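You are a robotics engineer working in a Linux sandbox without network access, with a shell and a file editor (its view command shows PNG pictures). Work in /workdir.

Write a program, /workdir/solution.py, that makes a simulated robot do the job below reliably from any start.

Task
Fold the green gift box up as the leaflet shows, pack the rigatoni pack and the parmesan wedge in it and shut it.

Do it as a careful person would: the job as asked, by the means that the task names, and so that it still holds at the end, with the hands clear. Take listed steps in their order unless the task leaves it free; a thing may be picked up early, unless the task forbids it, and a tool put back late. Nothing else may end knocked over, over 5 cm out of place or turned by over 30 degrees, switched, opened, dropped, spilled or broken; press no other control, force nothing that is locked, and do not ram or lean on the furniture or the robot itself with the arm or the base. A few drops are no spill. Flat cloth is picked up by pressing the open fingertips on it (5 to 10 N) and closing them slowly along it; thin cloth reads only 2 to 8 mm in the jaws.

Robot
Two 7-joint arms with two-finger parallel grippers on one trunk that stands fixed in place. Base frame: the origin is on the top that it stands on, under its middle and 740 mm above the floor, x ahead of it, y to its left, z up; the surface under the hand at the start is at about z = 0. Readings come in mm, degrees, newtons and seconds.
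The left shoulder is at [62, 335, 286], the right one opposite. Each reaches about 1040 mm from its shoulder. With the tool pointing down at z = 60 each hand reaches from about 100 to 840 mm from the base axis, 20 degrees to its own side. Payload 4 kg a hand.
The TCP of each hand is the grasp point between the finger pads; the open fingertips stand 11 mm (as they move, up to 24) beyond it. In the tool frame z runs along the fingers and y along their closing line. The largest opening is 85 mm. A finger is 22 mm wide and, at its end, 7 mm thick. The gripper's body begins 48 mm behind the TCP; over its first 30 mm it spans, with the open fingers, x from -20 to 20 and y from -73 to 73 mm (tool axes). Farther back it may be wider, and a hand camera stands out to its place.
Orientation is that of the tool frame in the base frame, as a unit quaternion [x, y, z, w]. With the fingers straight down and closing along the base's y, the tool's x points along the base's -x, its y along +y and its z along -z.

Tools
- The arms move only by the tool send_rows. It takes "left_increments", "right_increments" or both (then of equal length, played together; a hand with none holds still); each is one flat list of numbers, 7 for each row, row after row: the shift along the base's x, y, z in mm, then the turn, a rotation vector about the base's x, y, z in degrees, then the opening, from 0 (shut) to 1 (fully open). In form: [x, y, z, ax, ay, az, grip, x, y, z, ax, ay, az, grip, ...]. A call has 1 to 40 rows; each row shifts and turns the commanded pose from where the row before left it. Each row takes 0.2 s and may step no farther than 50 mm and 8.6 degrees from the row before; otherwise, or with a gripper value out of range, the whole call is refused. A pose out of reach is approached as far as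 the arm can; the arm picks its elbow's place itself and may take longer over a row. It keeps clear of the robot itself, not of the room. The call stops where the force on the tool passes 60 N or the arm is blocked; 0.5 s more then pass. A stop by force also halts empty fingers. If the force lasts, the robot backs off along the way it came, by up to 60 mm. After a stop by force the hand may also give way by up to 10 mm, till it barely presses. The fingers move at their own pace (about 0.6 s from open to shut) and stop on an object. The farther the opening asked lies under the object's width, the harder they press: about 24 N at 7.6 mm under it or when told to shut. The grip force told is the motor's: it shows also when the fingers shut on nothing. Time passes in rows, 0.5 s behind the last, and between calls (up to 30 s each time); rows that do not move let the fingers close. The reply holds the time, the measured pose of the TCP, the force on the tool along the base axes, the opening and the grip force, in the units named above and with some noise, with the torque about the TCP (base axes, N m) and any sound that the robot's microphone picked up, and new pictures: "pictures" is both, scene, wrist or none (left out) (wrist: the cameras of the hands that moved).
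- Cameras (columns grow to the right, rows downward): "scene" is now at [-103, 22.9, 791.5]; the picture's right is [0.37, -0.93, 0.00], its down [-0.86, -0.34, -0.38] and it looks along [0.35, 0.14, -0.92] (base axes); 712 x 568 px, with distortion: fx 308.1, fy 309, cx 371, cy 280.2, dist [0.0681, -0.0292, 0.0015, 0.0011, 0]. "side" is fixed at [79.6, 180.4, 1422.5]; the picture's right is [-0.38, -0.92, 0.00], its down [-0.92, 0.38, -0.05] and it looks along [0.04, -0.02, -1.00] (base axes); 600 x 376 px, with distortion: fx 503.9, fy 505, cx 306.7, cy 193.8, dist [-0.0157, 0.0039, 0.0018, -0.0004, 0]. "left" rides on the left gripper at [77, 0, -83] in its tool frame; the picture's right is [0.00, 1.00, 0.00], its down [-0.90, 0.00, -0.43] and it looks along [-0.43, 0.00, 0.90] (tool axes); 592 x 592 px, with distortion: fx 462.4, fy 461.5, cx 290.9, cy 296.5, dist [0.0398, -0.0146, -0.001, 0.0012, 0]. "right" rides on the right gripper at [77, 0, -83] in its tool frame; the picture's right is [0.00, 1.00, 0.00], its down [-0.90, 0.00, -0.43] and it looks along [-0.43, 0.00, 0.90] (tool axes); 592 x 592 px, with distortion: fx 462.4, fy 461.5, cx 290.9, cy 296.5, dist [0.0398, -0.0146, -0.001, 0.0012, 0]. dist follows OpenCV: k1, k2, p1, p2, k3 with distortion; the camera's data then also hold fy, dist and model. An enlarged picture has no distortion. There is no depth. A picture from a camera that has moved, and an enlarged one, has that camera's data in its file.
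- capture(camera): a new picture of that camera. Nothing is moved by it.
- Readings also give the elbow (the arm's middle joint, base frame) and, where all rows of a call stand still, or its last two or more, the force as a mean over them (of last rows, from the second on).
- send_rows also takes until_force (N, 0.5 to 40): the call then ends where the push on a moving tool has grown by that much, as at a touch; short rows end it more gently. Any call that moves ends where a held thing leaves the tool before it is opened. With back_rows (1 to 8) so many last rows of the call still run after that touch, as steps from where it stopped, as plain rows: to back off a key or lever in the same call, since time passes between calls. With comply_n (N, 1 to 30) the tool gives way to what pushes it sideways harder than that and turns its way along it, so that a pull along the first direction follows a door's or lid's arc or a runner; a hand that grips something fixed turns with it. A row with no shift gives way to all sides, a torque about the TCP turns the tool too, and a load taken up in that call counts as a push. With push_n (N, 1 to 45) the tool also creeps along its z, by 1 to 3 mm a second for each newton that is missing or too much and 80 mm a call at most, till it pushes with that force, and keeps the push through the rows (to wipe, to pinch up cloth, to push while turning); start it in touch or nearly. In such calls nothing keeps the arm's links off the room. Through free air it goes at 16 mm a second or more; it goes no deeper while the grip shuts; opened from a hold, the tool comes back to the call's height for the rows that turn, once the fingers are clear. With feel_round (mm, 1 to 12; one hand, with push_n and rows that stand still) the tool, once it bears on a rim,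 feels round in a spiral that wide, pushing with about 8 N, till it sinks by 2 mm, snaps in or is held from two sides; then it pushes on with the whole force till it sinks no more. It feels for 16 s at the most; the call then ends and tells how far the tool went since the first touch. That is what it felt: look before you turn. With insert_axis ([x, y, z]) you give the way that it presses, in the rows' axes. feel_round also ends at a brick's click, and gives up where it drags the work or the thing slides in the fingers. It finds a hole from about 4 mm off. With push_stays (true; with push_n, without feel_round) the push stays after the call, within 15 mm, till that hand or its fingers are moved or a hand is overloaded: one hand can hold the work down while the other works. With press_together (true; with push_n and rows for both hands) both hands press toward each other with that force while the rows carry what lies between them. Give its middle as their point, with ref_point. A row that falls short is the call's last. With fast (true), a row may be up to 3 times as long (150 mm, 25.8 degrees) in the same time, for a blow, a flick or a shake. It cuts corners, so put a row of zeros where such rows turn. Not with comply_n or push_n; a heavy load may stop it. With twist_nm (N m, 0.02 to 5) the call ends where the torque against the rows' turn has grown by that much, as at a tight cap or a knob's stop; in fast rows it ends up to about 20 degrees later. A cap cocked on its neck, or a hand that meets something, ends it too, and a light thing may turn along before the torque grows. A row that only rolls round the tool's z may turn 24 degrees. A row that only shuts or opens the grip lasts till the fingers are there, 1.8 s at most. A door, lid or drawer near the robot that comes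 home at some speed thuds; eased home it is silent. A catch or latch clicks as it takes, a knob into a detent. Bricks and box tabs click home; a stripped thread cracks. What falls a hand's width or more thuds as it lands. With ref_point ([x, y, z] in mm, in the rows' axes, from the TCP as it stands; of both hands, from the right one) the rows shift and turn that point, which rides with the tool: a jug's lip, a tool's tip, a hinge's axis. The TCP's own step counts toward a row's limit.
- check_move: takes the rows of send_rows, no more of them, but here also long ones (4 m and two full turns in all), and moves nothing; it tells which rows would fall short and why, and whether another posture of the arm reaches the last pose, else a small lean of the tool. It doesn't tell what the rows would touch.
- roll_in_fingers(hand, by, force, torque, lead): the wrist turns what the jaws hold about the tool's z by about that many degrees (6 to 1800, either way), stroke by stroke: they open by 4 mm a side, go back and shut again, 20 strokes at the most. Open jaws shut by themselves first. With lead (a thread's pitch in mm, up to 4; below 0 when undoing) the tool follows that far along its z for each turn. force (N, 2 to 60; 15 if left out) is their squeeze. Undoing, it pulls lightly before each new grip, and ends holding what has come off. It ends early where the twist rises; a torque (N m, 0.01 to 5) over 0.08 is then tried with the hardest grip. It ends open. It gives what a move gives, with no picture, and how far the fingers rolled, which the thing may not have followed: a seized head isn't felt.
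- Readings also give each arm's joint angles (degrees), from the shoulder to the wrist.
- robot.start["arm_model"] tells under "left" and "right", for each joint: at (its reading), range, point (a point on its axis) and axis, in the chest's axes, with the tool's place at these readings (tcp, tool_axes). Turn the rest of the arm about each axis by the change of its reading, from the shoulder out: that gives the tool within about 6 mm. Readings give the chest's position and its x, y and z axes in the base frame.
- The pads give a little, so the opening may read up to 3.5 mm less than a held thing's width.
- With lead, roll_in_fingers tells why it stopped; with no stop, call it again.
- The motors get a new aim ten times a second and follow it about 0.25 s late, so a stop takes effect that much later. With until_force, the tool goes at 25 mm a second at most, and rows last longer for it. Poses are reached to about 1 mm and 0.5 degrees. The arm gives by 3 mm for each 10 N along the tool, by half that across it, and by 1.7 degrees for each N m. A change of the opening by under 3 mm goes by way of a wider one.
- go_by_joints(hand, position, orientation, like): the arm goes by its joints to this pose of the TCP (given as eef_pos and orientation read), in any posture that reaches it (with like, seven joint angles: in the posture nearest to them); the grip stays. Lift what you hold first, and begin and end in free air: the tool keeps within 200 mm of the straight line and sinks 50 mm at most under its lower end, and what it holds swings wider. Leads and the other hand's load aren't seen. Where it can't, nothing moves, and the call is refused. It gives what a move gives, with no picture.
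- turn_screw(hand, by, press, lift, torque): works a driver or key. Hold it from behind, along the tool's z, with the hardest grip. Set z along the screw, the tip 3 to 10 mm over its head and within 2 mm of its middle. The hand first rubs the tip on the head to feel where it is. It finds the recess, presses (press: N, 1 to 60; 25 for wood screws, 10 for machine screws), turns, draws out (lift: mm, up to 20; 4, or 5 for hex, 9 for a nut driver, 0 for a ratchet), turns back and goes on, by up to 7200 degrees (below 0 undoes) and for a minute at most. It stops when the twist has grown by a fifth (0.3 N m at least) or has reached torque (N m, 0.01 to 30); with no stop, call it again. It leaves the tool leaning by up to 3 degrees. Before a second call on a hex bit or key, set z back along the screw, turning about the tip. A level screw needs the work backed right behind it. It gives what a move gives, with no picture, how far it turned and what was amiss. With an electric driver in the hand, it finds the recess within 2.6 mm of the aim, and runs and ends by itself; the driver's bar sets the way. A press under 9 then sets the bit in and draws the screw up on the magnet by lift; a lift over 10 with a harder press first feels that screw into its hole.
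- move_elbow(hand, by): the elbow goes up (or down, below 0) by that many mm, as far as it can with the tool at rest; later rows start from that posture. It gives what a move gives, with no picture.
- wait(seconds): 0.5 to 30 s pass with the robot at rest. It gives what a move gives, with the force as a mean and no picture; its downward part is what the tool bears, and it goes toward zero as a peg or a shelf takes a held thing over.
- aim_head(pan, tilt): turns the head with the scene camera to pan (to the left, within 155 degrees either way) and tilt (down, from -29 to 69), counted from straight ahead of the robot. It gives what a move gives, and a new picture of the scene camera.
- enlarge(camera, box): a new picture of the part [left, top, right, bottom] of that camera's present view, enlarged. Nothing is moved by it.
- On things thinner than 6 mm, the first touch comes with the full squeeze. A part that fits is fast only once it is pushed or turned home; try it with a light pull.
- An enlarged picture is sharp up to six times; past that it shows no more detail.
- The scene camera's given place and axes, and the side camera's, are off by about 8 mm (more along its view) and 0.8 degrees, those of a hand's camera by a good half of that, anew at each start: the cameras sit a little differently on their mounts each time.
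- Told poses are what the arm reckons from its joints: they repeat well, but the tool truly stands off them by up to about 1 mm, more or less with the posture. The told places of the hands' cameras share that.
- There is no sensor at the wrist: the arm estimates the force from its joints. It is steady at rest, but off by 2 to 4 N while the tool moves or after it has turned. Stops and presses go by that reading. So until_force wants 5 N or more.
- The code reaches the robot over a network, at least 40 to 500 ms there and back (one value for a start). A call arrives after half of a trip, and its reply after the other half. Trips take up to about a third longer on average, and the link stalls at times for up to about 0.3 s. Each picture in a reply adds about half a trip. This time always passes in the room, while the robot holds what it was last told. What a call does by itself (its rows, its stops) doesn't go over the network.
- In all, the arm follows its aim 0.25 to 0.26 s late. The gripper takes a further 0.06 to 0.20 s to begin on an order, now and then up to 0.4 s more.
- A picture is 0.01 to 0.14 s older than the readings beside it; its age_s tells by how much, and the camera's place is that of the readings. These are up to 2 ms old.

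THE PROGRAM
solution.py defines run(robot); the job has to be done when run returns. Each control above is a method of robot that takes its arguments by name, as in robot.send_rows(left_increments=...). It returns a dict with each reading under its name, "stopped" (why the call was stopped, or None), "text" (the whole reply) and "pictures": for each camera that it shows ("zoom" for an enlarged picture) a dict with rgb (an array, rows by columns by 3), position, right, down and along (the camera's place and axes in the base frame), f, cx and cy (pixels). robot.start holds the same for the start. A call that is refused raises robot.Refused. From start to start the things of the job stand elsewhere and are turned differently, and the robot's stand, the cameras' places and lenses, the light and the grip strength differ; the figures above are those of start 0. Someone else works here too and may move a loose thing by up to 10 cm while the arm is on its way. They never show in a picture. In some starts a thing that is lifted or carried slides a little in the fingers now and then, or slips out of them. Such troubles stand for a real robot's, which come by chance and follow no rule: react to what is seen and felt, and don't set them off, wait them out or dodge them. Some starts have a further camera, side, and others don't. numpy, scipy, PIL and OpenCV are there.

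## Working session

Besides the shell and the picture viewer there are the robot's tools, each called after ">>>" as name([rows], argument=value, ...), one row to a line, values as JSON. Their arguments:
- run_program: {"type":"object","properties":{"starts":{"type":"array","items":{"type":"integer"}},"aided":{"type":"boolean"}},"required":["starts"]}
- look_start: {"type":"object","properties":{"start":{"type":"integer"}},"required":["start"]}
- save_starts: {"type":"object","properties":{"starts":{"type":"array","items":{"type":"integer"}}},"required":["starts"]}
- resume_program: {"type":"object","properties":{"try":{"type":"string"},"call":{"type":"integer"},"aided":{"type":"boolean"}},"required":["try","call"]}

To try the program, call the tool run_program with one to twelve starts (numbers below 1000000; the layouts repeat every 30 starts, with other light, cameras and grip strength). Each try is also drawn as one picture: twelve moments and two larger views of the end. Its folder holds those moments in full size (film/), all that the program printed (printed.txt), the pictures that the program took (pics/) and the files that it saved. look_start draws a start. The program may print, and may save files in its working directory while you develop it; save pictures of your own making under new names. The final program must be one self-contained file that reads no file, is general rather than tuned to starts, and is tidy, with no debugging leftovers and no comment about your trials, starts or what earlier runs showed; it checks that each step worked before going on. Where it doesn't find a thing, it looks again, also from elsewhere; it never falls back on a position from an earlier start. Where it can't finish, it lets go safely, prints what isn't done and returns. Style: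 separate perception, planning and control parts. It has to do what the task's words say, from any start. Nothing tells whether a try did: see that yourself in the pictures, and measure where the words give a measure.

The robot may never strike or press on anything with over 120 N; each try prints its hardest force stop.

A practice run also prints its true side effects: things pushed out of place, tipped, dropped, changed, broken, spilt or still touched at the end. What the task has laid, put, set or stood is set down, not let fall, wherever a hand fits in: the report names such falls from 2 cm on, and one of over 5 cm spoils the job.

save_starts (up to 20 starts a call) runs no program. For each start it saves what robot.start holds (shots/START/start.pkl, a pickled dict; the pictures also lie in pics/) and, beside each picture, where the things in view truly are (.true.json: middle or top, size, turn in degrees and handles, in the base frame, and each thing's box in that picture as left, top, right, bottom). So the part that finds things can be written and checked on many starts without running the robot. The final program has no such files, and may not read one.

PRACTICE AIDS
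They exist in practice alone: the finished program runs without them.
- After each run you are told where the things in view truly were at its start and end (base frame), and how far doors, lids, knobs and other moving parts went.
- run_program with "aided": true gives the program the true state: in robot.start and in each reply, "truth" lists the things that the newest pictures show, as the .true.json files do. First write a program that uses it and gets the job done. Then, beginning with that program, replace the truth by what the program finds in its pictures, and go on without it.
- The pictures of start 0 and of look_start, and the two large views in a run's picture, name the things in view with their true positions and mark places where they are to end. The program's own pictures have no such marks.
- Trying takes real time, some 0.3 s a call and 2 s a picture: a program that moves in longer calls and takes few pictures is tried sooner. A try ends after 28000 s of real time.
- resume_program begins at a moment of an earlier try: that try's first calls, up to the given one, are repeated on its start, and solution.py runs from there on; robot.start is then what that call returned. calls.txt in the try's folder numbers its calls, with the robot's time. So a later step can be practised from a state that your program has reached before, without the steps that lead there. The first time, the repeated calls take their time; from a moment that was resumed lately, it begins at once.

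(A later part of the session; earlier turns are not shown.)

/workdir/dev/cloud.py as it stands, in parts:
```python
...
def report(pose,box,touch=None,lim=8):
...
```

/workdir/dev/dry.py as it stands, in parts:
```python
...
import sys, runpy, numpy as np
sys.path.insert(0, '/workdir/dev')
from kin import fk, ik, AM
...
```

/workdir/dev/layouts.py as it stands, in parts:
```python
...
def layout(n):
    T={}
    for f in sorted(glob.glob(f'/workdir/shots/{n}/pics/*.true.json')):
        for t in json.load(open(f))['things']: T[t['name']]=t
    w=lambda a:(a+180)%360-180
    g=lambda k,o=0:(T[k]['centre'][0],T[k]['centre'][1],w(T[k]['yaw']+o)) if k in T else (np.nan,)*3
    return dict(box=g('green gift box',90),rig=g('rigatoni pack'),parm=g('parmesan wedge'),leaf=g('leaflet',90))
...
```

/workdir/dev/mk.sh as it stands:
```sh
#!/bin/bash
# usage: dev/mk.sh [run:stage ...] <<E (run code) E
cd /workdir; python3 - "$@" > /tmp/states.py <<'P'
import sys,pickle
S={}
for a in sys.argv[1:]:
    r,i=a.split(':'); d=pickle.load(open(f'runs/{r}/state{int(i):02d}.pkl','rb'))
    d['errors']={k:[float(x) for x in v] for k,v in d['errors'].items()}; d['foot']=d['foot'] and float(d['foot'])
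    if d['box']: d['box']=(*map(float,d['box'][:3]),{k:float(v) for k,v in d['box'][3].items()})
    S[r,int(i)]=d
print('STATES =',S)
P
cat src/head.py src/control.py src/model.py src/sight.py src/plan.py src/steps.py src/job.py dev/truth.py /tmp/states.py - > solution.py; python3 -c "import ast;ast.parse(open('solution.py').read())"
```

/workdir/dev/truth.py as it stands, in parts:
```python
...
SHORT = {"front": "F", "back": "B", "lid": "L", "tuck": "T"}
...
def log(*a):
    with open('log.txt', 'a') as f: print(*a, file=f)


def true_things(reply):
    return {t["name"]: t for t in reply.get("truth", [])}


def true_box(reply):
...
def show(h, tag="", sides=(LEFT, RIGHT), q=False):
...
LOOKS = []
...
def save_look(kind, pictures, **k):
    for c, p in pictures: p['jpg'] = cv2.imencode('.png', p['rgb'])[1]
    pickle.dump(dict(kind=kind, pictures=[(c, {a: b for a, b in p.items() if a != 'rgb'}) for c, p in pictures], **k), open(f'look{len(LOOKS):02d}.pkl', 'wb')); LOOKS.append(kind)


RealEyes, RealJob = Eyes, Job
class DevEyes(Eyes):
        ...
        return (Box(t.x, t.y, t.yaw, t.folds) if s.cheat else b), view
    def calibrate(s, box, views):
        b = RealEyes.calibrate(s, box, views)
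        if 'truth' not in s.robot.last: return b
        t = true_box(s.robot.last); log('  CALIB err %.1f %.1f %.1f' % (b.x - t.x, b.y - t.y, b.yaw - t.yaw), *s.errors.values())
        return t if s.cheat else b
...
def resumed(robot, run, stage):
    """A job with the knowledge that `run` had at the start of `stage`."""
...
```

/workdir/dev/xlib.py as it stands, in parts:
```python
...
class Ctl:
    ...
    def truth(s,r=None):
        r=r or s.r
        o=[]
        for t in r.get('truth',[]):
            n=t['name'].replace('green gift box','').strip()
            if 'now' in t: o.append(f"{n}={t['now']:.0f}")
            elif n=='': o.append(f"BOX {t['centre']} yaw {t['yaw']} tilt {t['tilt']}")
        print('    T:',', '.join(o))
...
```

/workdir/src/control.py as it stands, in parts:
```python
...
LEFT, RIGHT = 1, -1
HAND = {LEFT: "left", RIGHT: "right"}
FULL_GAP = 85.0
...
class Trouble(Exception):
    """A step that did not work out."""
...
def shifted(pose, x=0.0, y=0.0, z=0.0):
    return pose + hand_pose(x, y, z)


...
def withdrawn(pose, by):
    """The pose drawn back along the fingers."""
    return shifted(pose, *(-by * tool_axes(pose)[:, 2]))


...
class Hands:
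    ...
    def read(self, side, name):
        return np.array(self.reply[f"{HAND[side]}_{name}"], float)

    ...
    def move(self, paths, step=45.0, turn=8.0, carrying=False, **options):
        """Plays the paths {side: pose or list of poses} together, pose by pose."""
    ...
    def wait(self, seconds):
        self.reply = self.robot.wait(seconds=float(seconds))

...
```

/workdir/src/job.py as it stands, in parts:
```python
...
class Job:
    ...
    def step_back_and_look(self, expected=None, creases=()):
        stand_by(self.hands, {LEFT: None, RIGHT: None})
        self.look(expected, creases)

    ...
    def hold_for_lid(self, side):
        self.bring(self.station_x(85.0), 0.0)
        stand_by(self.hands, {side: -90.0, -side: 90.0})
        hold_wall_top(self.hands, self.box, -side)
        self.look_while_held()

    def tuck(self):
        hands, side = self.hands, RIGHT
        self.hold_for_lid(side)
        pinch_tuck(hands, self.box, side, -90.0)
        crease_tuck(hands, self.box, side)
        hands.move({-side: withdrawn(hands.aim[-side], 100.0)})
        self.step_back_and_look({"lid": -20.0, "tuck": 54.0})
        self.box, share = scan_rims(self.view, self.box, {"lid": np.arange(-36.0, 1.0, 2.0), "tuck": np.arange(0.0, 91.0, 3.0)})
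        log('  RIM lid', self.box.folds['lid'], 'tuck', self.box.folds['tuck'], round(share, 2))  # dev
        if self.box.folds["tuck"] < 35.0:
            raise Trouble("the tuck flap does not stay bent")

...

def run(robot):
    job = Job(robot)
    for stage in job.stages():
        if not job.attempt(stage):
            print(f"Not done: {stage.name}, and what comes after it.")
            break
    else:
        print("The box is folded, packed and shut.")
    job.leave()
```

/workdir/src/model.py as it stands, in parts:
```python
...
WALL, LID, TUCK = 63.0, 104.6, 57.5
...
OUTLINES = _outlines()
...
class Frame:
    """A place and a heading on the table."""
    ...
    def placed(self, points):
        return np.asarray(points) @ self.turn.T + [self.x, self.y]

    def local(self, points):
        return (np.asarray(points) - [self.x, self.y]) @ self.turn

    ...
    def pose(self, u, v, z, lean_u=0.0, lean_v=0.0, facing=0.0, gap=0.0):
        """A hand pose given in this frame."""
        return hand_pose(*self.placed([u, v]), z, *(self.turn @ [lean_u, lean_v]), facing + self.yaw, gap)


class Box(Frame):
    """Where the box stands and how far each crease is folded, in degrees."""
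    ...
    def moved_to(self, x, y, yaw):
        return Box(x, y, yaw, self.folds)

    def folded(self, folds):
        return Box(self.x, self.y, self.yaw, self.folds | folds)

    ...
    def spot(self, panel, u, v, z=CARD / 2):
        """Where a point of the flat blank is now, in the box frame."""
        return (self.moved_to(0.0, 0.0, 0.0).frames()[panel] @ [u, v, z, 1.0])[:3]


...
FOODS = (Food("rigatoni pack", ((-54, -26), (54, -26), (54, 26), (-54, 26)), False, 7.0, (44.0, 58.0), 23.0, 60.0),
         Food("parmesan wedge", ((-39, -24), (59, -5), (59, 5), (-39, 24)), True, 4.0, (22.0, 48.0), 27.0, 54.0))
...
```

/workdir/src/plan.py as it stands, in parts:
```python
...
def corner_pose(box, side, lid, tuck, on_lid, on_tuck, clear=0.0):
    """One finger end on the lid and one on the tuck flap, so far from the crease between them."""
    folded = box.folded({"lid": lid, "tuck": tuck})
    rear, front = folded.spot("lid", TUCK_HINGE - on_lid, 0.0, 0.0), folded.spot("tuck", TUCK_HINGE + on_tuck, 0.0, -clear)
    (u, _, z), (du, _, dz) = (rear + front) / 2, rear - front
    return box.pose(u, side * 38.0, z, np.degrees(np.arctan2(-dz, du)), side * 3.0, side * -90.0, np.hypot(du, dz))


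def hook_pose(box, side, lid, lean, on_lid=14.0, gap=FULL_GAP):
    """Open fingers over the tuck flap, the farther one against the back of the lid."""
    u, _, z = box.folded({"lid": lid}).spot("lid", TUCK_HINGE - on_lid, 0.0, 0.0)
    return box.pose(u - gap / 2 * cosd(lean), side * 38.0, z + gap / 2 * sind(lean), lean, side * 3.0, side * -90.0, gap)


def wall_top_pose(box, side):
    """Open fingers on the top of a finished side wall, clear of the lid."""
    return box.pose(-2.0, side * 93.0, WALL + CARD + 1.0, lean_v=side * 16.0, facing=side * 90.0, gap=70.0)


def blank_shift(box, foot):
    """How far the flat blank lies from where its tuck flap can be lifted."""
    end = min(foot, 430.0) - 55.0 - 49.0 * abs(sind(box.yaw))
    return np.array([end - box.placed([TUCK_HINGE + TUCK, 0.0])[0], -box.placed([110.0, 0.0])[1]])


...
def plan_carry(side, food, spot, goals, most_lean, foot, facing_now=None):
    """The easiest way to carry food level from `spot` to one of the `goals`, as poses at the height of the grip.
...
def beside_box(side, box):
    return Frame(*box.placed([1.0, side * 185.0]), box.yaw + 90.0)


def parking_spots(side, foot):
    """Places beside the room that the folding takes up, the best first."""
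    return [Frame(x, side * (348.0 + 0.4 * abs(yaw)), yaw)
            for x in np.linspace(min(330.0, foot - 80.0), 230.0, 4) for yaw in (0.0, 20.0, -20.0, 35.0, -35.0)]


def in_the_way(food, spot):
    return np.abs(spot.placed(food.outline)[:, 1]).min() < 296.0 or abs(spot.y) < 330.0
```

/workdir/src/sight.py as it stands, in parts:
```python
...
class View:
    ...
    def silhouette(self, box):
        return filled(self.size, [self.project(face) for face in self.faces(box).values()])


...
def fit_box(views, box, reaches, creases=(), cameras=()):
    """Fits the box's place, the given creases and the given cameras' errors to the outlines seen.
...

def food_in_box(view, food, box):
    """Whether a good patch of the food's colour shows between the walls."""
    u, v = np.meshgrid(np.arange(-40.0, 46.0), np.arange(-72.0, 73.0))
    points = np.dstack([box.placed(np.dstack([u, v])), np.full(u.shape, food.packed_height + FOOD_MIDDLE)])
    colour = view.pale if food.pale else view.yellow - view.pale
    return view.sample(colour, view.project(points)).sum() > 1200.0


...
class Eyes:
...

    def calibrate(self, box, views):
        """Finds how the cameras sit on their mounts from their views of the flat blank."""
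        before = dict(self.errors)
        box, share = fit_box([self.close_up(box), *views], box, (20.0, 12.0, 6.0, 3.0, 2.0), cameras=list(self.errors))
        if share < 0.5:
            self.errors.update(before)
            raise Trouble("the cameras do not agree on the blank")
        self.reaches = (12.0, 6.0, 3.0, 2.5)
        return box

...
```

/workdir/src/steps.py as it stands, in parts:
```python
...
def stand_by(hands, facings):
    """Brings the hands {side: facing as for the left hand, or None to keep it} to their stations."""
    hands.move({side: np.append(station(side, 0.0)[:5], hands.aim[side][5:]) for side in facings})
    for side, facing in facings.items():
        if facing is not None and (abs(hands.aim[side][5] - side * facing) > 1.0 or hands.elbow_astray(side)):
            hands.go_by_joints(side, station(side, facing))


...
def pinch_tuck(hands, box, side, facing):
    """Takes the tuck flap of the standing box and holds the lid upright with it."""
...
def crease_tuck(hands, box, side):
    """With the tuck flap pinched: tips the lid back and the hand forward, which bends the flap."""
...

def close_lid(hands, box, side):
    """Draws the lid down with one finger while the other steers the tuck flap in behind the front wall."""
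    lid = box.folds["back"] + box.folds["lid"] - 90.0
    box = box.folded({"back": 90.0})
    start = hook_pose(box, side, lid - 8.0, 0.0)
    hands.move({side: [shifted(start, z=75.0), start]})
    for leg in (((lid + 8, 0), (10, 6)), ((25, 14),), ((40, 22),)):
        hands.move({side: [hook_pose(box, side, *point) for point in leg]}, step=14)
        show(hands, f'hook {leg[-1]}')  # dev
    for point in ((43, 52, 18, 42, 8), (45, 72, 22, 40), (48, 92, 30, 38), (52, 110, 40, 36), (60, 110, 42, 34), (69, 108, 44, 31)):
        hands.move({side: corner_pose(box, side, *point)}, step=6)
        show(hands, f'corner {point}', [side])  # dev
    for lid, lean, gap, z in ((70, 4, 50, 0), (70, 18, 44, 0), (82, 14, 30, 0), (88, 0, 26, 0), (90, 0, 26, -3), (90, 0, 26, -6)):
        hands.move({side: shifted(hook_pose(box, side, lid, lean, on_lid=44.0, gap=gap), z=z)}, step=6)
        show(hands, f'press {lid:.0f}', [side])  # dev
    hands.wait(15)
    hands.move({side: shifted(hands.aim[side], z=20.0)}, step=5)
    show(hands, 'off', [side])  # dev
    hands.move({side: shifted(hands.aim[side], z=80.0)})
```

```bash
cd /workdir && cp -r src /tmp/src_ctx7 && python3 - <<'E'
import re
def sub(path, old, new, count=1):
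    s=open(path).read(); assert s.count(old)>=1, (path, old); open(path,'w').write(s.replace(old,new,count))
sub('src/sight.py','''def food_in_box(view''','''def scan_folds(view, box, ranges):
    """Tries all folds in `ranges` {crease: angles} and returns the box that covers most green and least else."""
    green = view.green - 0.5
    return max((box.folded(dict(zip(ranges, angles))) for angles in product(*ranges.values())),
               key=lambda candidate: (view.silhouette(candidate) * green).sum())


def food_in_box(view''')
sub('src/sight.py','''    def calibrate(self, box, views):''','''    def lid(self, box, camera):
        """The box with its back wall, lid and tuck flap as a camera beside it shows them."""
        view = self.view(camera)
        guess = scan_folds(view, box.folded({"back": 87.0}), {"lid": np.arange(-42.0, 97.0, 5.0), "tuck": np.arange(-90.0, 121.0, 15.0)})
        seen, share = fit_box([view], guess, self.reaches, ("back", "lid", "tuck"))
        if share < 0.3:
            raise Trouble("the lid is not to be seen")
        return box.folded(seen.folds)

    def calibrate(self, box, views):''')
sub('src/plan.py','''def wall_top_pose(box, side):''','''def profile_pose(box, side):
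    """A pose from which the hand's camera sees the lid from the side."""
    return box.pose(20.0, side * 165.0, 215.0, lean_v=side * 35.0, facing=side * 90.0, gap=FULL_GAP)


def wall_top_pose(box, side):''')
s=open('src/steps.py').read()
i=s.index('def close_lid(')
s=s[:i]+'''def steer_tuck_in(hands, box, side):
    """Draws the lid down with one finger while the other bends the tuck flap in behind the front wall."""
    start = hook_pose(box, side, box.folds["lid"] - 8.0, 26.0)
    hands.move({side: [withdrawn(start, 85.0), start]})
    show(hands, 'hook start')  # dev
    box = box.folded({"back": 90.0})
    for leg in (((-5, 26), (10, 26)), ((25, 28),), ((40, 36),)):
        hands.move({side: [hook_pose(box, side, *point) for point in leg]}, step=14)
        show(hands, f'hook {leg[-1]}')  # dev
    hands.move({side: hook_pose(box, side, 41, 40, gap=58.0)}, step=8)
    show(hands, 'narrow', [side])  # dev
    for point in ((43, 52, 18, 42), (45, 72, 22, 40), (48, 92, 30, 38), (52, 112, 40, 36), (60, 112, 42, 34), (69, 108, 44, 31)):
        hands.move({side: corner_pose(box, side, *point)}, step=6)
        show(hands, f'corner {point}', [side])  # dev
    for point in ((70, 4, 44, 50), (70, 18, 44, 44)):
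        hands.move({side: hook_pose(box, side, *point)}, step=6)
        show(hands, f'over {point}', [side])  # dev


def press_lid(hands, box, side):
    """Presses the lid home and holds it there till its crease has eased."""
    box = box.folded({"back": 90.0})
    for lid, lean, gap, z in ((82, 14, 30, 0), (88, 0, 26, 0), (90, 0, 26, -3), (90, 0, 26, -6)):
        hands.move({side: shifted(hook_pose(box, side, lid, lean, on_lid=44.0, gap=gap), z=z)}, step=6)
        show(hands, f'press {lid:.0f}', [side])  # dev
    hands.wait(15)
    hands.move({side: shifted(hands.aim[side], z=20.0)}, step=5)
    show(hands, 'off', [side])  # dev
    hands.move({side: shifted(hands.aim[side], z=80.0)})
'''
open('src/steps.py','w').write(s)
sub('src/plan.py','on_lid=14.0, gap=FULL_GAP','on_lid=12.0, gap=FULL_GAP')
s=open('src/job.py').read()
i=s.index('    def tuck(self):'); j=s.index('def run(robot)')
s=s[:i]+'''    def look_at_lid(self):
        """Finds the box from above, and how its lid and tuck flap stand from the side."""
        stand_by(self.hands, {LEFT: 90.0, RIGHT: None})
        self.hands.move({LEFT: profile_pose(self.box, LEFT), RIGHT: shifted(self.hands.aim[RIGHT], y=-100.0)})
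        self.box = self.eyes.lid(self.box, HAND[LEFT])
        self.step_back_and_look()

    def tuck(self):
        hands, side = self.hands, RIGHT
        self.hold_for_lid(side)
        pinch_tuck(hands, self.box, side, -90.0)
        crease_tuck(hands, self.box, side)
        hands.move({-side: withdrawn(hands.aim[-side], 100.0)})
        self.look_at_lid()
        if self.box.folds["tuck"] < 35.0:
            raise Trouble("the tuck flap does not stay bent")

    def shut(self):
        hands, side = self.hands, RIGHT
        self.hold_for_lid(side)
        steer_tuck_in(hands, self.box, side)
        press_lid(hands, self.box, side)
        hands.move({-side: withdrawn(hands.aim[-side], 100.0)})
        self.look_at_lid()


'''+s[j:]
open('src/job.py','w').write(s)
sub('dev/truth.py','''    def calibrate(s, box, views):''','''    def lid(s, box, camera):
        try: b = RealEyes.lid(s, box, camera)
        except Trouble: b = None
        r = s.robot.last; t = true_box(r) if 'truth' in r and 'green gift box' in true_things(r) else (b or box)
        log('  LID', len(LOOKS), 'call', s.robot.n, *(f'{SHORT[c]} {b.folds[c]:.0f}/{t.folds[c]:.0f}' for c in ('back', 'lid', 'tuck') if b))
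        save_look('lid', [(camera, dict(r['pictures'][camera]))], guess=(box.x, box.y, box.yaw, box.folds), true=(t.x, t.y, t.yaw, t.folds), errors=dict(s.errors), creases=(), truth=r.get('truth'))
        if b is None: raise Trouble('the lid is not to be seen')
        return b
    def calibrate(s, box, views):''')
E
dev/mk.sh 051_start8:16 <<'E'
def run(robot):
    job = resumed(robot,'051_start8',16)
    job.look_at_lid()
    job.shut()
    job.hands.wait(30); show(job.hands,'later'); job.look_at_lid()
E
cat > /tmp/c1.py <<'E'
import sys; sys.path.insert(0,'/workdir/dev')
from cloud import *
f={"front":90,"back":84,"lid":-14,"tuck":51}
for n in HAND.values(): f.update({f"{n} outer":90,f"{n} strip":85,f"{n} inner":95,f"{n} wing":95,f"{n} front ear":90,f"{n} back ear":90})
for T in (38,51,64):
    b=Box(285,0,0,f).folded({'tuck':T}); s=RIGHT
    st=hook_pose(b,s,-22,26); print('T',T,'start',report(st,b),'|',report(withdrawn(st,30),b))
    b=b.folded({'back':90})
    for p in ((-5,26),(10,26),(25,28),(40,36),(41,40,12,72),(41,40,12,58)):
        print(p,report(hook_pose(b,s,*p),b.folded({'lid':p[0]})))
E
python3 /tmp/c1.py
```

```text
T 38 start  tuck 8@62 | 
(-5, 26)  lid -0@0 tuck 5@12
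(10, 26)  lid -0@0 tuck 8@10
(25, 28)  lid -0@0
(40, 36)  lid -0@0
(41, 40, 12, 72)  lid -0@0
(41, 40, 12, 58)  lid -0@0
T 51 start  | 
(-5, 26)  lid -0@0 tuck 5@12
(10, 26)  lid -0@0
(25, 28)  lid -0@0
(40, 36)  lid -0@0
(41, 40, 12, 72)  lid -0@0
(41, 40, 12, 58)  lid -0@0
T 64 start  | 
(-5, 26)  lid -0@0 tuck 5@12
(10, 26)  lid -0@0 tuck 8@7
(25, 28)  lid -0@0
(40, 36)  lid -0@0
(41, 40, 12, 72)  lid -0@0
(41, 40, 12, 58)  lid -0@0
```

>>> resume_program(try="051_start8", call=410, aided=true)

```text
start 8: the program crashed; ended at 987 s after 4 calls; force stops 3, the hardest at 60 N; side effects: none; picture: runs/053_start8/film.png
truly, at the start (base frame, mm): green gift box middle [38.0, 162.0, 2.0], turned -101.0 degrees; rigatoni pack middle [193.0, 416.0, 10.0], turned 119.0 degrees; green gift box inside top [41.0, 162.0, 3.0], turned -101.0 degrees; parmesan wedge middle [143.0, -113.0, 9.0], turned -157.0 degrees; leaflet middle [466.0, 205.0, 133.0], turned -88.0 degrees; green gift box tuck flap middle [282.0, 113.0, 2.0], turned to -0.0 degrees (shut 90.0, open 0.0); green gift box lid middle [204.0, 129.0, 2.0], turned to -0.0 degrees (shut 90.0, open 0.0); green gift box right lid wing middle [184.0, 31.0, 2.0], turned to 0.0 degrees (shut 90.0, open 0.0); green gift box left lid wing middle [224.0, 227.0, 2.0], turned to 0.0 degrees (shut 90.0, open 0.0); green gift box back wall middle [122.0, 145.0, 2.0], turned to -0.0 degrees (shut 90.0, open 0.0); green gift box right back ear middle [98.0, 39.0, 2.0], turned to 0.0 degrees (shut 90.0, open 0.0); green gift box left back ear middle [142.0, 252.0, 2.0], turned to 0.0 degrees (shut 90.0, open 0.0)
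truly, at the end (base frame, mm): green gift box middle [221.0, -4.0, 2.0], turned -95.0 degrees; rigatoni pack middle [290.0, 0.0, 27.0], turned 85.0 degrees; green gift box inside top [225.0, -5.0, 3.0], turned -95.0 degrees; parmesan wedge middle [246.0, -8.0, 18.0], turned -107.0 degrees; green gift box left lid wing middle [370.0, 82.0, 78.0], turned to -1.4 degrees (shut 90.0, open 0.0); green gift box left back ear middle [292.0, 76.0, 39.0], turned to 86.9 degrees (shut 90.0, open 0.0); leaflet middle [483.0, 205.0, 133.0], turned -84.0 degrees; green gift box left inner wall middle [239.0, 184.0, 4.0], turned to 0.9 degrees (shut 90.0, open 0.0); green gift box left wall top middle [235.0, 150.0, 2.0], turned to 0.8 degrees (shut 90.0, open 0.0); green gift box tuck flap middle [410.0, -22.0, 140.0], turned to 15.2 degrees (shut 90.0, open 0.0); green gift box left front ear middle [199.0, 84.0, 32.0], turned to 87.0 degrees (shut 90.0, open 0.0); green gift box left outer wall middle [232.0, 115.0, 2.0], turned to 0.6 degrees (shut 90.0, open 0.0); green gift box lid middle [360.0, -17.0, 78.0], turned to 7.6 degrees (shut 90.0, open 0.0); green gift box right lid wing middle [351.0, -117.0, 79.0], turned to 0.8 degrees (shut 90.0, open 0.0); green gift box right wall top middle [209.0, -131.0, 54.0], turned to 34.1 degrees (shut 90.0, open 0.0); green gift box back wall middle [300.0, -12.0, 21.0], turned to 38.3 degrees (shut 90.0, open 0.0)
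truly, parts that move: green gift box tuck flap turns from 90 (shut) to 0 (open) degrees: -0 at the start, -11.6 to 110.1 on the way, 15.2 at the end; green gift box lid turns from 90 (shut) to 0 (open) degrees: -0 at the start, -38.1 to 26.7 on the way, 7.6 at the end; green gift box right lid wing turns from 90 (shut) to 0 (open) degrees: 0 at the start, 0 to 1 on the way, 0.8 at the end; green gift box left lid wing turns from 90 (shut) to 0 (open) degrees: 0 at the start, -1.4 to 1.5 on the way, -1.4 at the end; green gift box back wall turns from 90 (shut) to 0 (open) degrees: -0 at the start, -0.1 to 146.9 on the way, 38.3 at the end; green gift box right back ear turns from 90 (shut) to 0 (open) degrees: 0 at the start, -25.2 to 149.1 on the way, 87.6 at the end; green gift box left back ear turns from 90 (shut) to 0 (open) degrees: 0 at the start, -25.2 to 147.7 on the way, 86.9 at the end; green gift box left outer wall turns from 90 (shut) to 0 (open) degrees: -0 at the start, -4.3 to 4.9 on the way, 0.6 at the end
Traceback (most recent call last):
  File "solution.py", line 1720, in run
    job.look_at_lid()
    ~~~~~~~~~~~~~~~^^
  File "solution.py", line 1538, in look_at_lid
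    self.box = self.eyes.lid(self.box, HAND[LEFT])
               ~~~~~~~~~~~~~^^^^^^^^^^^^^^^^^^^^^^
  File "solution.py", line 1676, in lid
    if b is None: raise Trouble('the lid is not to be seen')
                  ^^^^^^^^^^^^^^^^^^^^^^^^^^^^^^^^^^^^^^^^^^
<run_path>.Trouble: the lid is not to be seen
```

```bash
cd /workdir && ls runs | tail -3 && cat runs/053_start8/log.txt | cut -c1-200 && head -5 runs/053_start8/calls.txt | cut -c1-200 && wc -l runs/053_start8/calls.txt runs/051_start8/calls.txt && diff <(cut -c1-110 runs/053_start8/calls.txt) <(cut -c1-110 runs/051_start8/calls.txt) | head -20
```

```text
051_start9
052_start9
053_start8
  LID 0 call 4
1 1.3 s aim_head
2 5.9 s send_rows
3 7.6 s move_elbow
4 15.6 s go_by_joints
5 18.3 s send_rows
  414 runs/053_start8/calls.txt
  442 runs/051_start8/calls.txt
  856 total
224,414c224,442
< 224 544.0 s go_by_joints
< 225 545.6 s send_rows
< 226 546.9 s send_rows
< 227 547.0 s enlarge
< 228 550.2 s send_rows
< 229 551.8 s send_rows
< 230 553.5 s send_rows
< 231 555.7 s send_rows
< 232 557.3 s send_rows
< 233 558.9 s send_rows
< 234 560.2 s send_rows
< 235 561.8 s send_rows
< 236 561.8 s enlarge
< 237 563.0 s send_rows
< 238 568.3 s go_by_joints
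< 239 570.3 s send_rows
< 240 571.4 s send_rows
< 241 573.0 s send_rows
< 242 574.6 s send_rows
```

View /workdir/runs/053_start8/film.png

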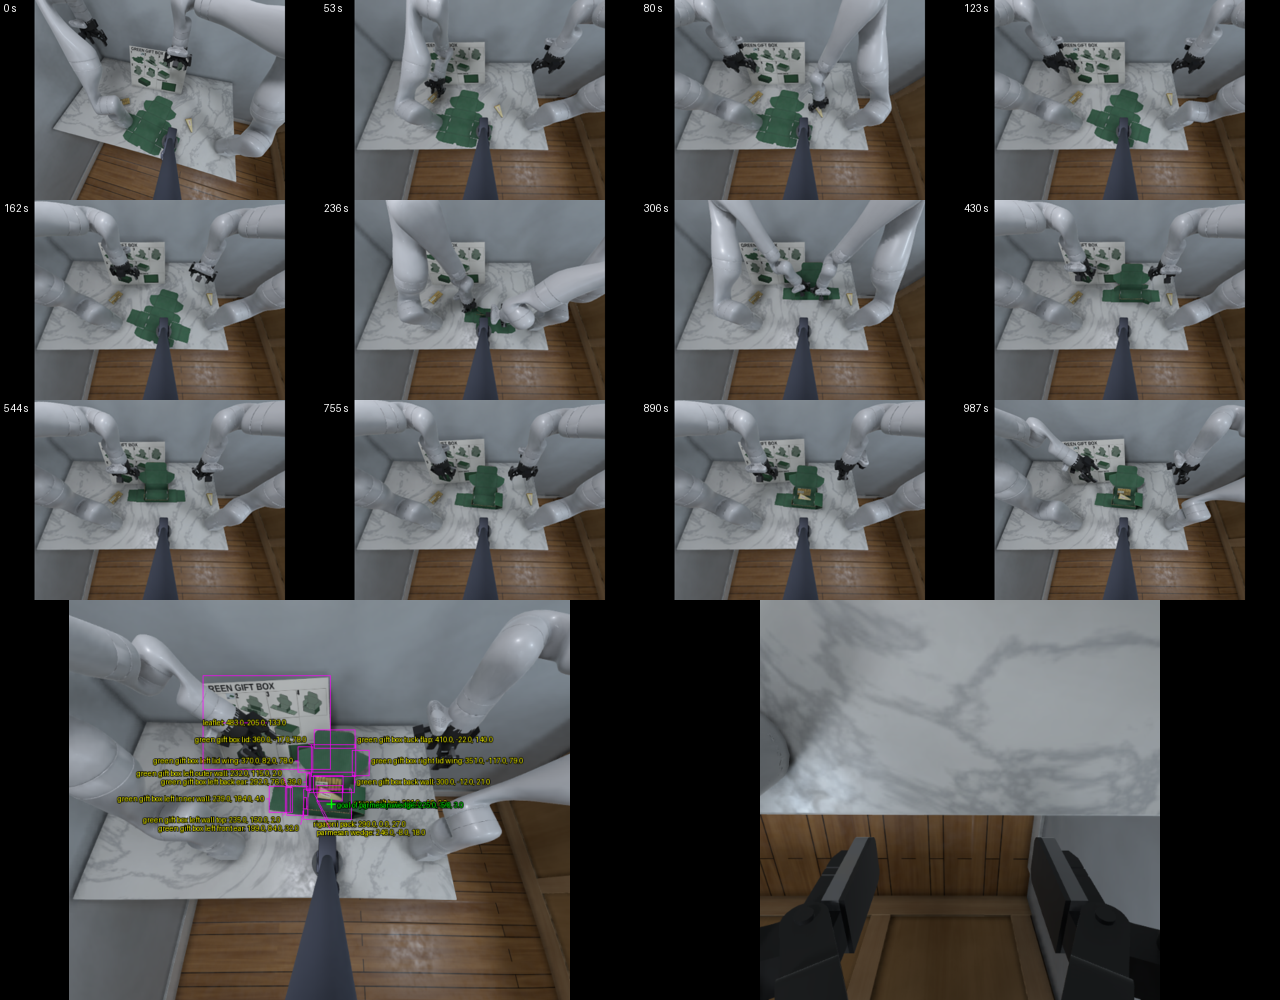

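```bash
cd /workdir && sed -n 218,230p runs/051_start8/calls.txt; echo; sed -n 218,230p runs/053_start8/calls.txt; grep -n "call 2[0-9][0-9]" runs/051_start8/log.txt | cut -c1-160 | head; ls runs/053_start8 runs/053_start8/pics | head -20
```

```text
218 523.7 s send_rows
219 524.9 s send_rows
220 526.7 s send_rows
221 526.8 s enlarge
222 528.1 s send_rows
223 529.9 s move_elbow
224 541.8 s go_by_joints
225 543.4 s send_rows
226 544.8 s send_rows
227 544.9 s enlarge
228 548.1 s send_rows
229 549.7 s send_rows
230 551.2 s send_rows

218 523.7 s send_rows
219 524.9 s send_rows
220 526.7 s send_rows
221 526.8 s enlarge
222 528.1 s send_rows
223 529.9 s move_elbow
224 544.0 s go_by_joints
225 545.6 s send_rows
226 546.9 s send_rows
227 547.0 s enlarge
228 550.2 s send_rows
229 551.8 s send_rows
230 553.5 s send_rows
89:  LOOK 13 call 202 true 271.0 55.9 0.0 err -0.3 -0.4 -0.2 share 0.93 L -23/-20
93:  LOOK 14 call 208 true 270.9 56.0 -0.0 err -0.0 -0.4 -0.2 share 0.79
98:  LOOK 15 call 221 true 270.8 55.9 -0.1 err 0.4 -0.7 -0.1 share 0.95 B 78/77 L -22/-19
102:== 8 stand the walls upright call 221
105:  LOOK 16 call 227 true 270.9 56.0 -0.0 err 0.3 -0.5 -0.2 share 0.81
108:  LOOK 17 call 236 true 270.9 55.9 -0.0 err 0.3 -0.8 -0.2 share 0.95 B 85/84 L -21/-19
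110:== 9 roll the right wall call 236
111:  LOOK 18 call 244 true 295.2 60.4 0.1 err 0.0 -0.8 -0.2 share 0.96 L -25/-19
114:  LOOK 19 call 250 true 294.9 60.3 -0.0 err 0.3 -0.5 -0.1 share 0.82
121:  LOOK 20 call 268 true 298.1 59.9 0.0 err 1.2 -1.5 0.1 share 0.78 L -19/-16
runs/053_start8:
calls.txt
film
film.png
log.txt
look00.pkl
pics
printed.txt
solution.py

runs/053_start8/pics:
461_zoom.json
461_zoom.png
462_scene.json
462_scene.png
465_left.json
465_left.png
```

```bash
cd /workdir && cut -c1-210 runs/052_start9/log.txt | head -60; tail -32 runs/052_start9/solution.py; for s in 9 14 27; do echo == $s; grep -n "== 3" -A 9 runs/051_start$s/log.txt | cut -c1-230; done
```

```text
  LOOK 0 call 2 true 107.1 -149.2 3.7 err 7.0 13.5 0.1 share 0.82
-1 [ 288.4 -158.6   -3.5    0.     0.    37.9   50. ] [239.5  11.5  -3.5   0.    0.   37.9  50. ]
down t=128 |r e=[0.4 0.2 6.8] F=[-4 -2 21] w=50.3 q=[ 36  32  -1 137   2  11  -1] | 107.0,-149.2,3.7,t0 
0.05 t=130 |r e=[ 0.7 -4.2  6.3] F=[-1 -9 18] w=51.2 q=[ 39  32   1 136   2  12  -2] | 106.7,-148.2,3.6,t0 
0.1 t=131 |r e=[ 0.6 -1.6  6.3] F=[-2 -7 24] w=52.0 q=[ 41  33   1 135   1  12  -4] | 106.0,-143.0,4.1,t0 
0.15 t=133 |r e=[ 2.3 -4.5  6.1] F=[  2 -11  18] w=49.6 q=[ 43  33   2 135   1  13  -5] | 105.1,-139.0,4.0,t0 
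   ! 8 send_rows stopped in row 3 (right hand): the held thing left the tool; the commanded pose is now the measured one
0.2 t=136 |r e=[ 1.7 -4.3  6.2] F=[  0 -10  19] w=51.7 q=[ 44  33   1 134   0  13  -5] | 103.7,-131.9,4.2,t0 
0.25 t=138 |r e=[ 0.8 -2.3  6.3] F=[ 0 -6 20] w=48.8 q=[ 45  33   1 133   0  14  -6] | 102.2,-124.9,4.2,t0 
0.3 t=140 |r e=[ 2.1 -4.9  6. ] F=[  2 -11  21] w=49.1 q=[ 48  33   2 133  -1  14  -8] | 101.3,-120.0,4.3,t0 
   ! 12 send_rows stopped in row 3 (right hand): the held thing left the tool; the commanded pose is now the measured one
0.35 t=144 |r e=[ 1.5 -4.2  6.3] F=[ 1 -9 20] w=51.7 q=[ 49  34   2 132  -1  15  -8] | 99.0,-113.1,4.5,t0 
0.4 t=145 |r e=[ 1.4 -4.3  6.1] F=[  0 -10  20] w=51.2 q=[ 51  34   3 131  -2  16 -10] | 97.0,-106.1,4.5,t0 
0.45 t=146 |r e=[ 2.  -5.6  6.2] F=[  2 -11  19] w=51.2 q=[ 52  34   3 130  -2  16 -11] | 95.2,-99.7,4.7,t0 
0.5 t=148 |r e=[ 2.4 -6.7  6.3] F=[  2 -11  20] w=51.7 q=[ 54  34   3 129  -2  17 -12] | 93.3,-92.9,4.8,t0 
   ! 17 send_rows stopped in row 16 (right hand): the force on the tool passed its limit at 60 N (the readings are from after the stop); the commanded pose is now the m
stop t=152 |r e=[0. 0. 0.] F=[-2  1  4] w=41.1 q=[ 60  35   4 125  -4  20 -16] | 87.2,-68.5,5.8,t0 
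    if setup: setup(job)
    for i, stage in enumerate(job.stages()):
        if not first <= i <= last: continue
        log('==', i, stage.name, 'call', robot.n)
        pickle.dump(dict(box=job.box and (job.box.x, job.box.y, job.box.yaw, job.box.folds), foot=job.foot, worker=job.worker, errors=dict(job.eyes.errors), call=robot.n), open(f'state{i:02d}.pkl', 'wb'))
        try: done = job.attempt(stage)
        except Exception as e: log(traceback.format_exc()); print(repr(e)[:200]); done = False
        if not done: print('FAILED', i, stage.name, 'call', robot.n); log('FAILED'); break
    else: print('done', robot.n); log('DONE')
    job.leave()


def resumed(robot, run, stage):
    """A job with the knowledge that `run` had at the start of `stage`."""
    global Eyes
    Eyes = DevEyes; robot = Spy(robot); job = Job(robot); d = STATES[run, stage]
    job.box = d['box'] and Box(*d['box']); job.foot, job.worker = d['foot'], d['worker']
    job.eyes.errors.update({k: np.array(v) for k, v in d['errors'].items()})
    if stage > 3: job.eyes.reaches = (12.0, 6.0, 3.0, 2.5)
    return job
STATES = {('051_start9', 3): {'box': (114.11841628277833, -135.68194596572897, 3.7413533245077, {'front': 0.0, 'back': 0.0, 'lid': 0.0, 'tuck': 0.0, 'left front ear': 0.0, 'left back ear': 0.0, 'left wing': 0.0, 'left outer': 0.0, 'left strip': 0.0, 'left inner': 0.0, 'right front ear': 0.0, 'right back ear': 0.0, 'right wing': 0.0, 'right outer': 0.0, 'right strip': 0.0, 'right inner': 0.0}), 'foot': 414.0, 'worker': 1, 'errors': {'scene': [0.0, 0.0, 0.0, 0.0, 0.0, 0.0], 'left': [0.0, 0.0, 0.0, 0.0, 0.0, 0.0], 'right': [0.0, 0.0, 0.0, 0.0, 0.0, 0.0]}, 'call': 49}}
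def run(robot):
    job = resumed(robot, '051_start9', 3); h = job.hands
    job.look()
    shift = blank_shift(job.box, job.foot); shift *= min(1.0, 100.0 / np.linalg.norm(shift))
    side, start, end = drag_poses(job.box, shift); log(side, start, end)
    h.move({side: [withdrawn(start, 120.0), withdrawn(start, 14.0)]}); h.move({side: start}, step=5); show(h, 'down', [side], q=True)
    try:
        for t in np.arange(1, 11) / 20:
            h.move({side: start + (end - start) * t}, step=3); show(h, f'{t}', [side], q=True)
        h.move({side: end}, step=3); show(h, 'end', [side], q=True)
    except Trouble as e: show(h, 'stop', [side], q=True)
== 9
21:== 3 slide the blank to the middle call 49
22-  LOOK 1 call 51 true 107.1 -149.2 3.7 err 7.0 13.5 0.1 share 0.82
23-TROUBLE stopped in row 15 (right hand): the force on the tool passed its limit at 60 N (the readings are from after the stop); the commanded pose is now the measured one t=132 |l e=[0. 0. 0.] F=[-1 -1 -1] w=85.2 q=[-13  -4 -12 
24-elbow t=140 |l e=[0.1 0.  0. ] F=[ 1 -1  0] w=85.2 q=[  0  -1 -28 124  -1  57 -27] | 103.1,-119.2,4.5,t0  ['left hand out of reach, approached as far as the arm can: row 1', 'stops so far: 1, the hardest at 60 N']
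25-  LOOK 2 call 62 true 103.1 -119.2 4.5 err 7.5 13.4 0.1 share 0.84
26-  LOOK 3 call 65 true 103.1 -119.2 4.5 err 7.5 13.5 0.1 share 0.84
27-TROUBLE stopped in row 25 (right hand): the force on the tool passed its limit at 60 N (the readings are from after the stop); the commanded pose is now the measured one t=163 |l e=[0. 0. 0.] F=[0 0 0] w=85.2 q=[ 10  -4  11 122
28-FAILED
== 14
20:== 3 slide the blank to the middle call 45
21-  LOOK 1 call 47 true 101.9 166.5 -35.7 err -5.0 8.3 -0.7 share 0.79
22-TROUBLE stopped in row 19 (left hand): the force on the tool passed its limit at 60 N (the readings are from after the stop); the commanded pose is now the measured one t=99 |l e=[0. 0. 0.] F=[0 0 2] w=53.2 q=[ 58  34  -2 129  
23-elbow t=111 |r e=[-0.5 -0.5  0.2] F=[ 0 -1  0] w=85.2 q=[ -1  -1 -28 124  -1  57 -27] | 108.1,127.1,-37.5,t0  ['right hand out of reach, approached as far as the arm can: row 1', 'stops so far: 1, the hardest at 60 N']
24-  LOOK 2 call 62 true 108.1 127.1 -37.5 err -5.5 7.8 -0.9 share 0.90
25-  LOOK 3 call 64 true 108.1 127.1 -37.5 err -5.5 7.8 -0.9 share 0.90
26-TROUBLE stopped in row 24 (left hand): the force on the tool passed its limit at 60 N (the readings are from after the stop); the commanded pose is now the measured one t=129 |l e=[0. 0. 0.] F=[3 2 3] w=50.0 q=[ 60  37  -5 119 
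27-FAILED
== 27
14:== 3 slide the blank to the middle call 30
15-  LOOK 1 call 32 true 151.9 -147.8 33.9 err 11.1 0.2 0.1 share 0.89
16-TROUBLE stopped in row 20 (right hand): the force on the tool passed its limit at 60 N (the readings are from after the stop); the commanded pose is now the measured one t=70 |l e=[0. 0. 0.] F=[-2  2 -1] w=84.7 q=[  7  -4   8 1
17-  LOOK 2 call 40 true 136.7 -112.4 34.6 err 11.1 -0.2 0.2 share 0.91
18-  LOOK 3 call 42 true 136.7 -112.4 34.6 err 11.1 -0.1 0.2 share 0.91
19-TROUBLE stopped in row 23 (right hand): the force on the tool passed its limit at 60 N (the readings are from after the stop); the commanded pose is now the measured one t=88 |l e=[0. 0. 0.] F=[-1  1 -1] w=84.7 q=[  6  -4   8 1
20-FAILED
```

```bash
cd /workdir; cat dev/layouts.py; grep -n "def drag_blank" -A 16 /tmp/src_ctx6/steps.py; python3 dev/layouts.py
```

```text
import json,glob,numpy as np
def layout(n):
    T={}
    for f in sorted(glob.glob(f'/workdir/shots/{n}/pics/*.true.json')):
        for t in json.load(open(f))['things']: T[t['name']]=t
    w=lambda a:(a+180)%360-180
    g=lambda k,o=0:(T[k]['centre'][0],T[k]['centre'][1],w(T[k]['yaw']+o)) if k in T else (np.nan,)*3
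    return dict(box=g('green gift box',90),rig=g('rigatoni pack'),parm=g('parmesan wedge'),leaf=g('leaflet',90))
if __name__=='__main__':
    for n in range(30):
        L=layout(n); b=L['box']; r=L['rig']; p=L['parm']; l=L['leaf']
        T=(b[0]+277.6*np.cos(np.radians(b[2])),b[1]+277.6*np.sin(np.radians(b[2])))
        print(n,'box %d %d %d'%b,'T %d %d'%T,'| rig %.0f %.0f %.0f'%r,'d%.0f'%np.hypot(r[0]-62,r[1]-335),'| parm %.0f %.0f %.0f'%p,'d%.0f'%np.hypot(p[0]-62,p[1]+335),'| leaf %.0f %.0f %.0f'%(l[0]-96.5,l[1],l[2]))
75:def drag_blank(hands, box, shift):
76-    """Slides the flat blank under two fingers of the farther hand. It follows a good half of their way."""
77-    side = RIGHT if box.placed([165.0, 0.0])[1] > 0.0 else LEFT
78-    start = box.pose(165.0, side * 20.0, -3.5, facing=-box.yaw, gap=50.0)
79-    end = shifted(start, *(shift * (1.5 + 7.0 / np.linalg.norm(shift))))
80-    hands.move({side: [at_height(start, 120.0), at_height(start, 10.0)]})
81-    hands.move({side: start}, step=5)
82-    hands.move({side: end}, step=3)
83-    show(hands, f'dragged {shift}', [side], q=True)  # dev
84-    hands.move({side: at_height(end, 120.0)})
85-
86-
87-def press_down(hands, side, pose, via=(), depth=4.0):
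88-    """Sets shut fingers on the card at `pose` and leaves them pressing."""
89-    hands.move({side: [*via, at_height(pose, 16.0)]})
90-    hands.move({side: at_height(pose, -depth)}, step=7)
91-
0 box 137 143 -29 T 379 8 | rig 251 497 -178 d249 | parm 159 -188 -145 d176 | leaf 404 77 3
1 box 120 131 -10 T 393 82 | rig 305 305 -30 d245 | parm 346 -131 -43 d350 | leaf 410 148 2
2 box 78 164 22 T 335 267 | rig 286 429 54 d243 | parm 264 -80 -147 d325 | leaf 404 176 0
3 box 109 151 -5 T 385 126 | rig 300 367 -123 d240 | parm 379 -241 117 d331 | leaf 406 109 3
4 box 136 -31 0 T 413 -31 | rig 317 268 -164 d264 | parm 370 -218 100 d329 | leaf 424 35 2
5 box 108 -162 14 T 377 -94 | rig 198 126 94 d249 | parm 285 -415 -40 d237 | leaf 406 -150 7
6 box 67 163 -32 T 302 15 | rig 323 267 166 d270 | parm 299 -153 -101 d299 | leaf 416 99 3
7 box 80 157 -1 T 357 152 | rig 180 429 73 d151 | parm 362 -162 -107 d346 | leaf 422 221 -1
8 box 38 162 -11 T 310 109 | rig 193 416 119 d154 | parm 143 -113 -157 d236 | leaf 370 205 2
9 box 107 -149 4 T 383 -129 | rig 154 175 -40 d185 | parm 382 -307 172 d321 | leaf 412 30 -3
10 box 47 159 5 T 323 183 | rig 186 439 18 d162 | parm 281 -80 -31 d336 | leaf 376 143 2
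11 box 126 158 28 T 371 288 | rig 398 475 -42 d364 | parm 177 -127 35 d238 | leaf 408 92 -8
12 box 128 131 -18 T 392 45 | rig 298 370 -100 d239 | parm 367 -130 98 d367 | leaf 408 181 1
13 box 123 89 3 T 400 103 | rig 312 318 -93 d251 | parm 240 -366 -131 d181 | leaf 408 54 2
14 box 102 167 -36 T 326 3 | rig 324 333 -68 d262 | parm 221 -122 177 d266 | leaf 410 81 7
15 box 145 161 -35 T 372 1 | rig 391 250 -79 d340 | parm 159 -95 110 d259 | leaf 414 -94 -2
16 box 136 -46 -7 T 411 -79 | rig 283 262 167 d233 | parm 338 -267 -98 d284 | leaf 434 18 1
17 box 103 -149 6 T 379 -119 | rig 184 210 -173 d175 | parm 286 -342 -35 d224 | leaf 410 0 5
18 box 110 -117 2 T 387 -107 | rig 177 226 -142 d158 | parm 292 -472 -169 d268 | leaf 422 -194 -2
19 box 141 154 -25 T 392 36 | rig 230 464 98 d212 | parm 148 -103 -172 d247 | leaf 434 205 1
20 box 35 166 27 T 282 292 | rig 206 456 115 d188 | parm 304 -52 -62 d372 | leaf 376 250 1
21 box 152 156 31 T 389 298 | rig 409 495 40 d382 | parm 381 -88 97 d403 | leaf 430 166 -1
22 box 135 137 -18 T 399 51 | rig 195 451 -147 d176 | parm 144 -143 147 d209 | leaf 436 152 0
23 box 62 170 16 T 328 246 | rig 354 444 5 d312 | parm 312 -145 -100 d314 | leaf 424 135 -1
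24 box 48 167 32 T 283 314 | rig 318 478 77 d293 | parm 306 -4 88 d411 | leaf 372 176 5
25 box 118 -140 14 T 387 -72 | rig 265 148 104 d276 | parm 322 -323 74 d260 | leaf 418 -27 -2
26 box 65 -173 4 T 341 -153 | rig 395 155 17 d379 | parm 262 -402 26 d211 | leaf 408 -201 5
27 box 152 -148 34 T 382 7 | rig 256 202 121 d235 | parm 401 -357 -98 d340 | leaf 420 34 3
28 box 91 -164 14 T 360 -96 | rig 400 57 -6 d438 | parm 254 -401 -39 d203 | leaf 434 -246 1
29 box 100 176 8 T 374 214 | rig 367 356 12 d306 | parm 275 -83 1 d330 | leaf 420 63 2
```

```bash
cd /workdir && python3 - <<'E'
def sub(path, old, new, count=1):
    s=open(path).read(); assert s.count(old)>=1, (path, old); open(path,'w').write(s.replace(old,new,count))
sub('src/plan.py','''def in_the_way(food, spot):
''','''def room_to_blank(food, spot, box, shift):
    """The least distance between the food and the flat blank while that slides by `shift`."""
    corners = spot.placed(food.outline)
    rim = np.vstack([corners, (corners + np.roll(corners, 1, axis=0)) / 2])
    points = box.local(np.vstack([rim - part * shift for part in np.linspace(0.0, 1.15, 7)]))
    return min(-cv2.pointPolygonTest(outline.astype(np.float32), tuple(point), True) for outline in OUTLINES.values() for point in points)


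def in_the_way(food, spot):
''')
E
cat > /tmp/p1.py <<'E'
import sys; sys.path.insert(0,'/workdir/dev')
from lib import *
from layouts import layout
for n in range(30):
    L=layout(n); b=Box(*L['box']); foot=L['leaf'][0]-96.5; sh=blank_shift(b,foot); o=f'{n} shift {sh.round()}'
    for side,food,k in zip((LEFT,RIGHT),FOODS,('rig','parm')):
        s=Frame(*L[k]); now=room_to_blank(food,s,b,sh*0); sw=room_to_blank(food,s,b,sh)
        o+=f' | {now:.0f} {sw:.0f}'
        if sw<min(30,now-3):
            goals=[g for g in parking_spots(side,foot) if room_to_blank(food,g,b,sh)>25]
            p=goals and plan_carry(side,food,s,goals,40.,foot); o+=f' PRE {len(goals)} {"ok" if p else "NONE"}'
        else:
            pk=plan_carry(side,food,s,[beside_box(side,Frame(min(300,foot-85),0,0))],20.,foot) is not None
            if in_the_way(food,s) or not pk:
                b2=b.moved_to(b.x+sh[0],b.y+sh[1],b.yaw)
                goals=[g for g in parking_spots(side,foot) if room_to_blank(food,g,b2,sh*0)>25]
                p=goals and plan_carry(side,food,s,goals,40.,foot); o+=f' post {len(goals)} {"ok lean %.0f"%np.hypot(*p[0][3:5]) if p else "NONE"}'
    print(o)
E
python3 /tmp/p1.py
```

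```text
0 shift [-56. -90.] | 109 109 | 101 -20 PRE 20 ok
1 shift [ -49. -112.] | 29 29 post 20 ok lean 5 | 68 -7 PRE 20 ok
2 shift [  -6. -205.] | 44 44 | 65 -19 PRE 20 ok
3 shift [ -41. -141.] | 40 40 | 198 87 post 20 ok lean 0
4 shift [-46.  31.] | 95 91 post 20 ok lean 0 | 19 19 post 20 ok lean 0
5 shift [-39. 135.] | 68 -39 PRE 20 ok | 52 52
6 shift [  31. -105.] | 51 18 PRE 9 ok | 75 -25 PRE 20 ok
7 shift [   7. -155.] | 10 10 post 20 ok lean 25 | 158 19 PRE 20 ok
8 shift [  -7. -141.] | 54 54 post 20 ok lean 40 | 76 -30 PRE 20 ok
9 shift [-33. 141.] | 59 -16 PRE 20 ok | 29 29 post 20 ok lean 10
10 shift [  -8. -169.] | 67 67 | 84 -18 PRE 20 ok
11 shift [ -43. -210.] | 110 110 | 42 -29 PRE 20 ok
12 shift [-55. -97.] | 20 20 | 52 13 PRE 20 ok
13 shift [-52. -95.] | 33 33 post 20 ok lean 5 | 202 149
14 shift [  -2. -102.] | 29 29 post 20 ok lean 0 | 55 -17 PRE 20 ok
15 shift [-42. -98.] | 26 26 post 20 ok lean 0 | 31 -31 PRE 20 ok
16 shift [-44.  59.] | 82 59 post 20 ok lean 5 | 24 24 post 20 ok lean 0
17 shift [-30. 138.] | 102 26 PRE 20 ok | 40 40
18 shift [-23. 113.] | 67 -8 PRE 20 ok | 157 157
19 shift [ -40. -108.] | 38 38 | 39 -20 PRE 20 ok
20 shift [  14. -216.] | 54 54 post 20 ok lean 25 | 88 -17 PRE 20 ok
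21 shift [ -42. -213.] | 92 92 | 65 13 PRE 20 ok
22 shift [ -41. -103.] | 38 38 | 22 -12 PRE 20 NONE
23 shift [  25. -200.] | 102 102 | 145 -20 PRE 20 ok
24 shift [   6. -225.] | 71 71 | 85 -26 PRE 20 ok
25 shift [-37. 113.] | 58 -24 PRE 20 ok | 41 41 post 20 ok lean 0
26 shift [  6. 165.] | 172 16 PRE 20 ok | 87 87
27 shift [-46.  86.] | 73 -6 PRE 20 ok | 67 67
28 shift [  1. 137.] | 68 -25 PRE 20 ok | 33 33
29 shift [ -19. -191.] | 30 30 | 61 -36 PRE 20 ok
```

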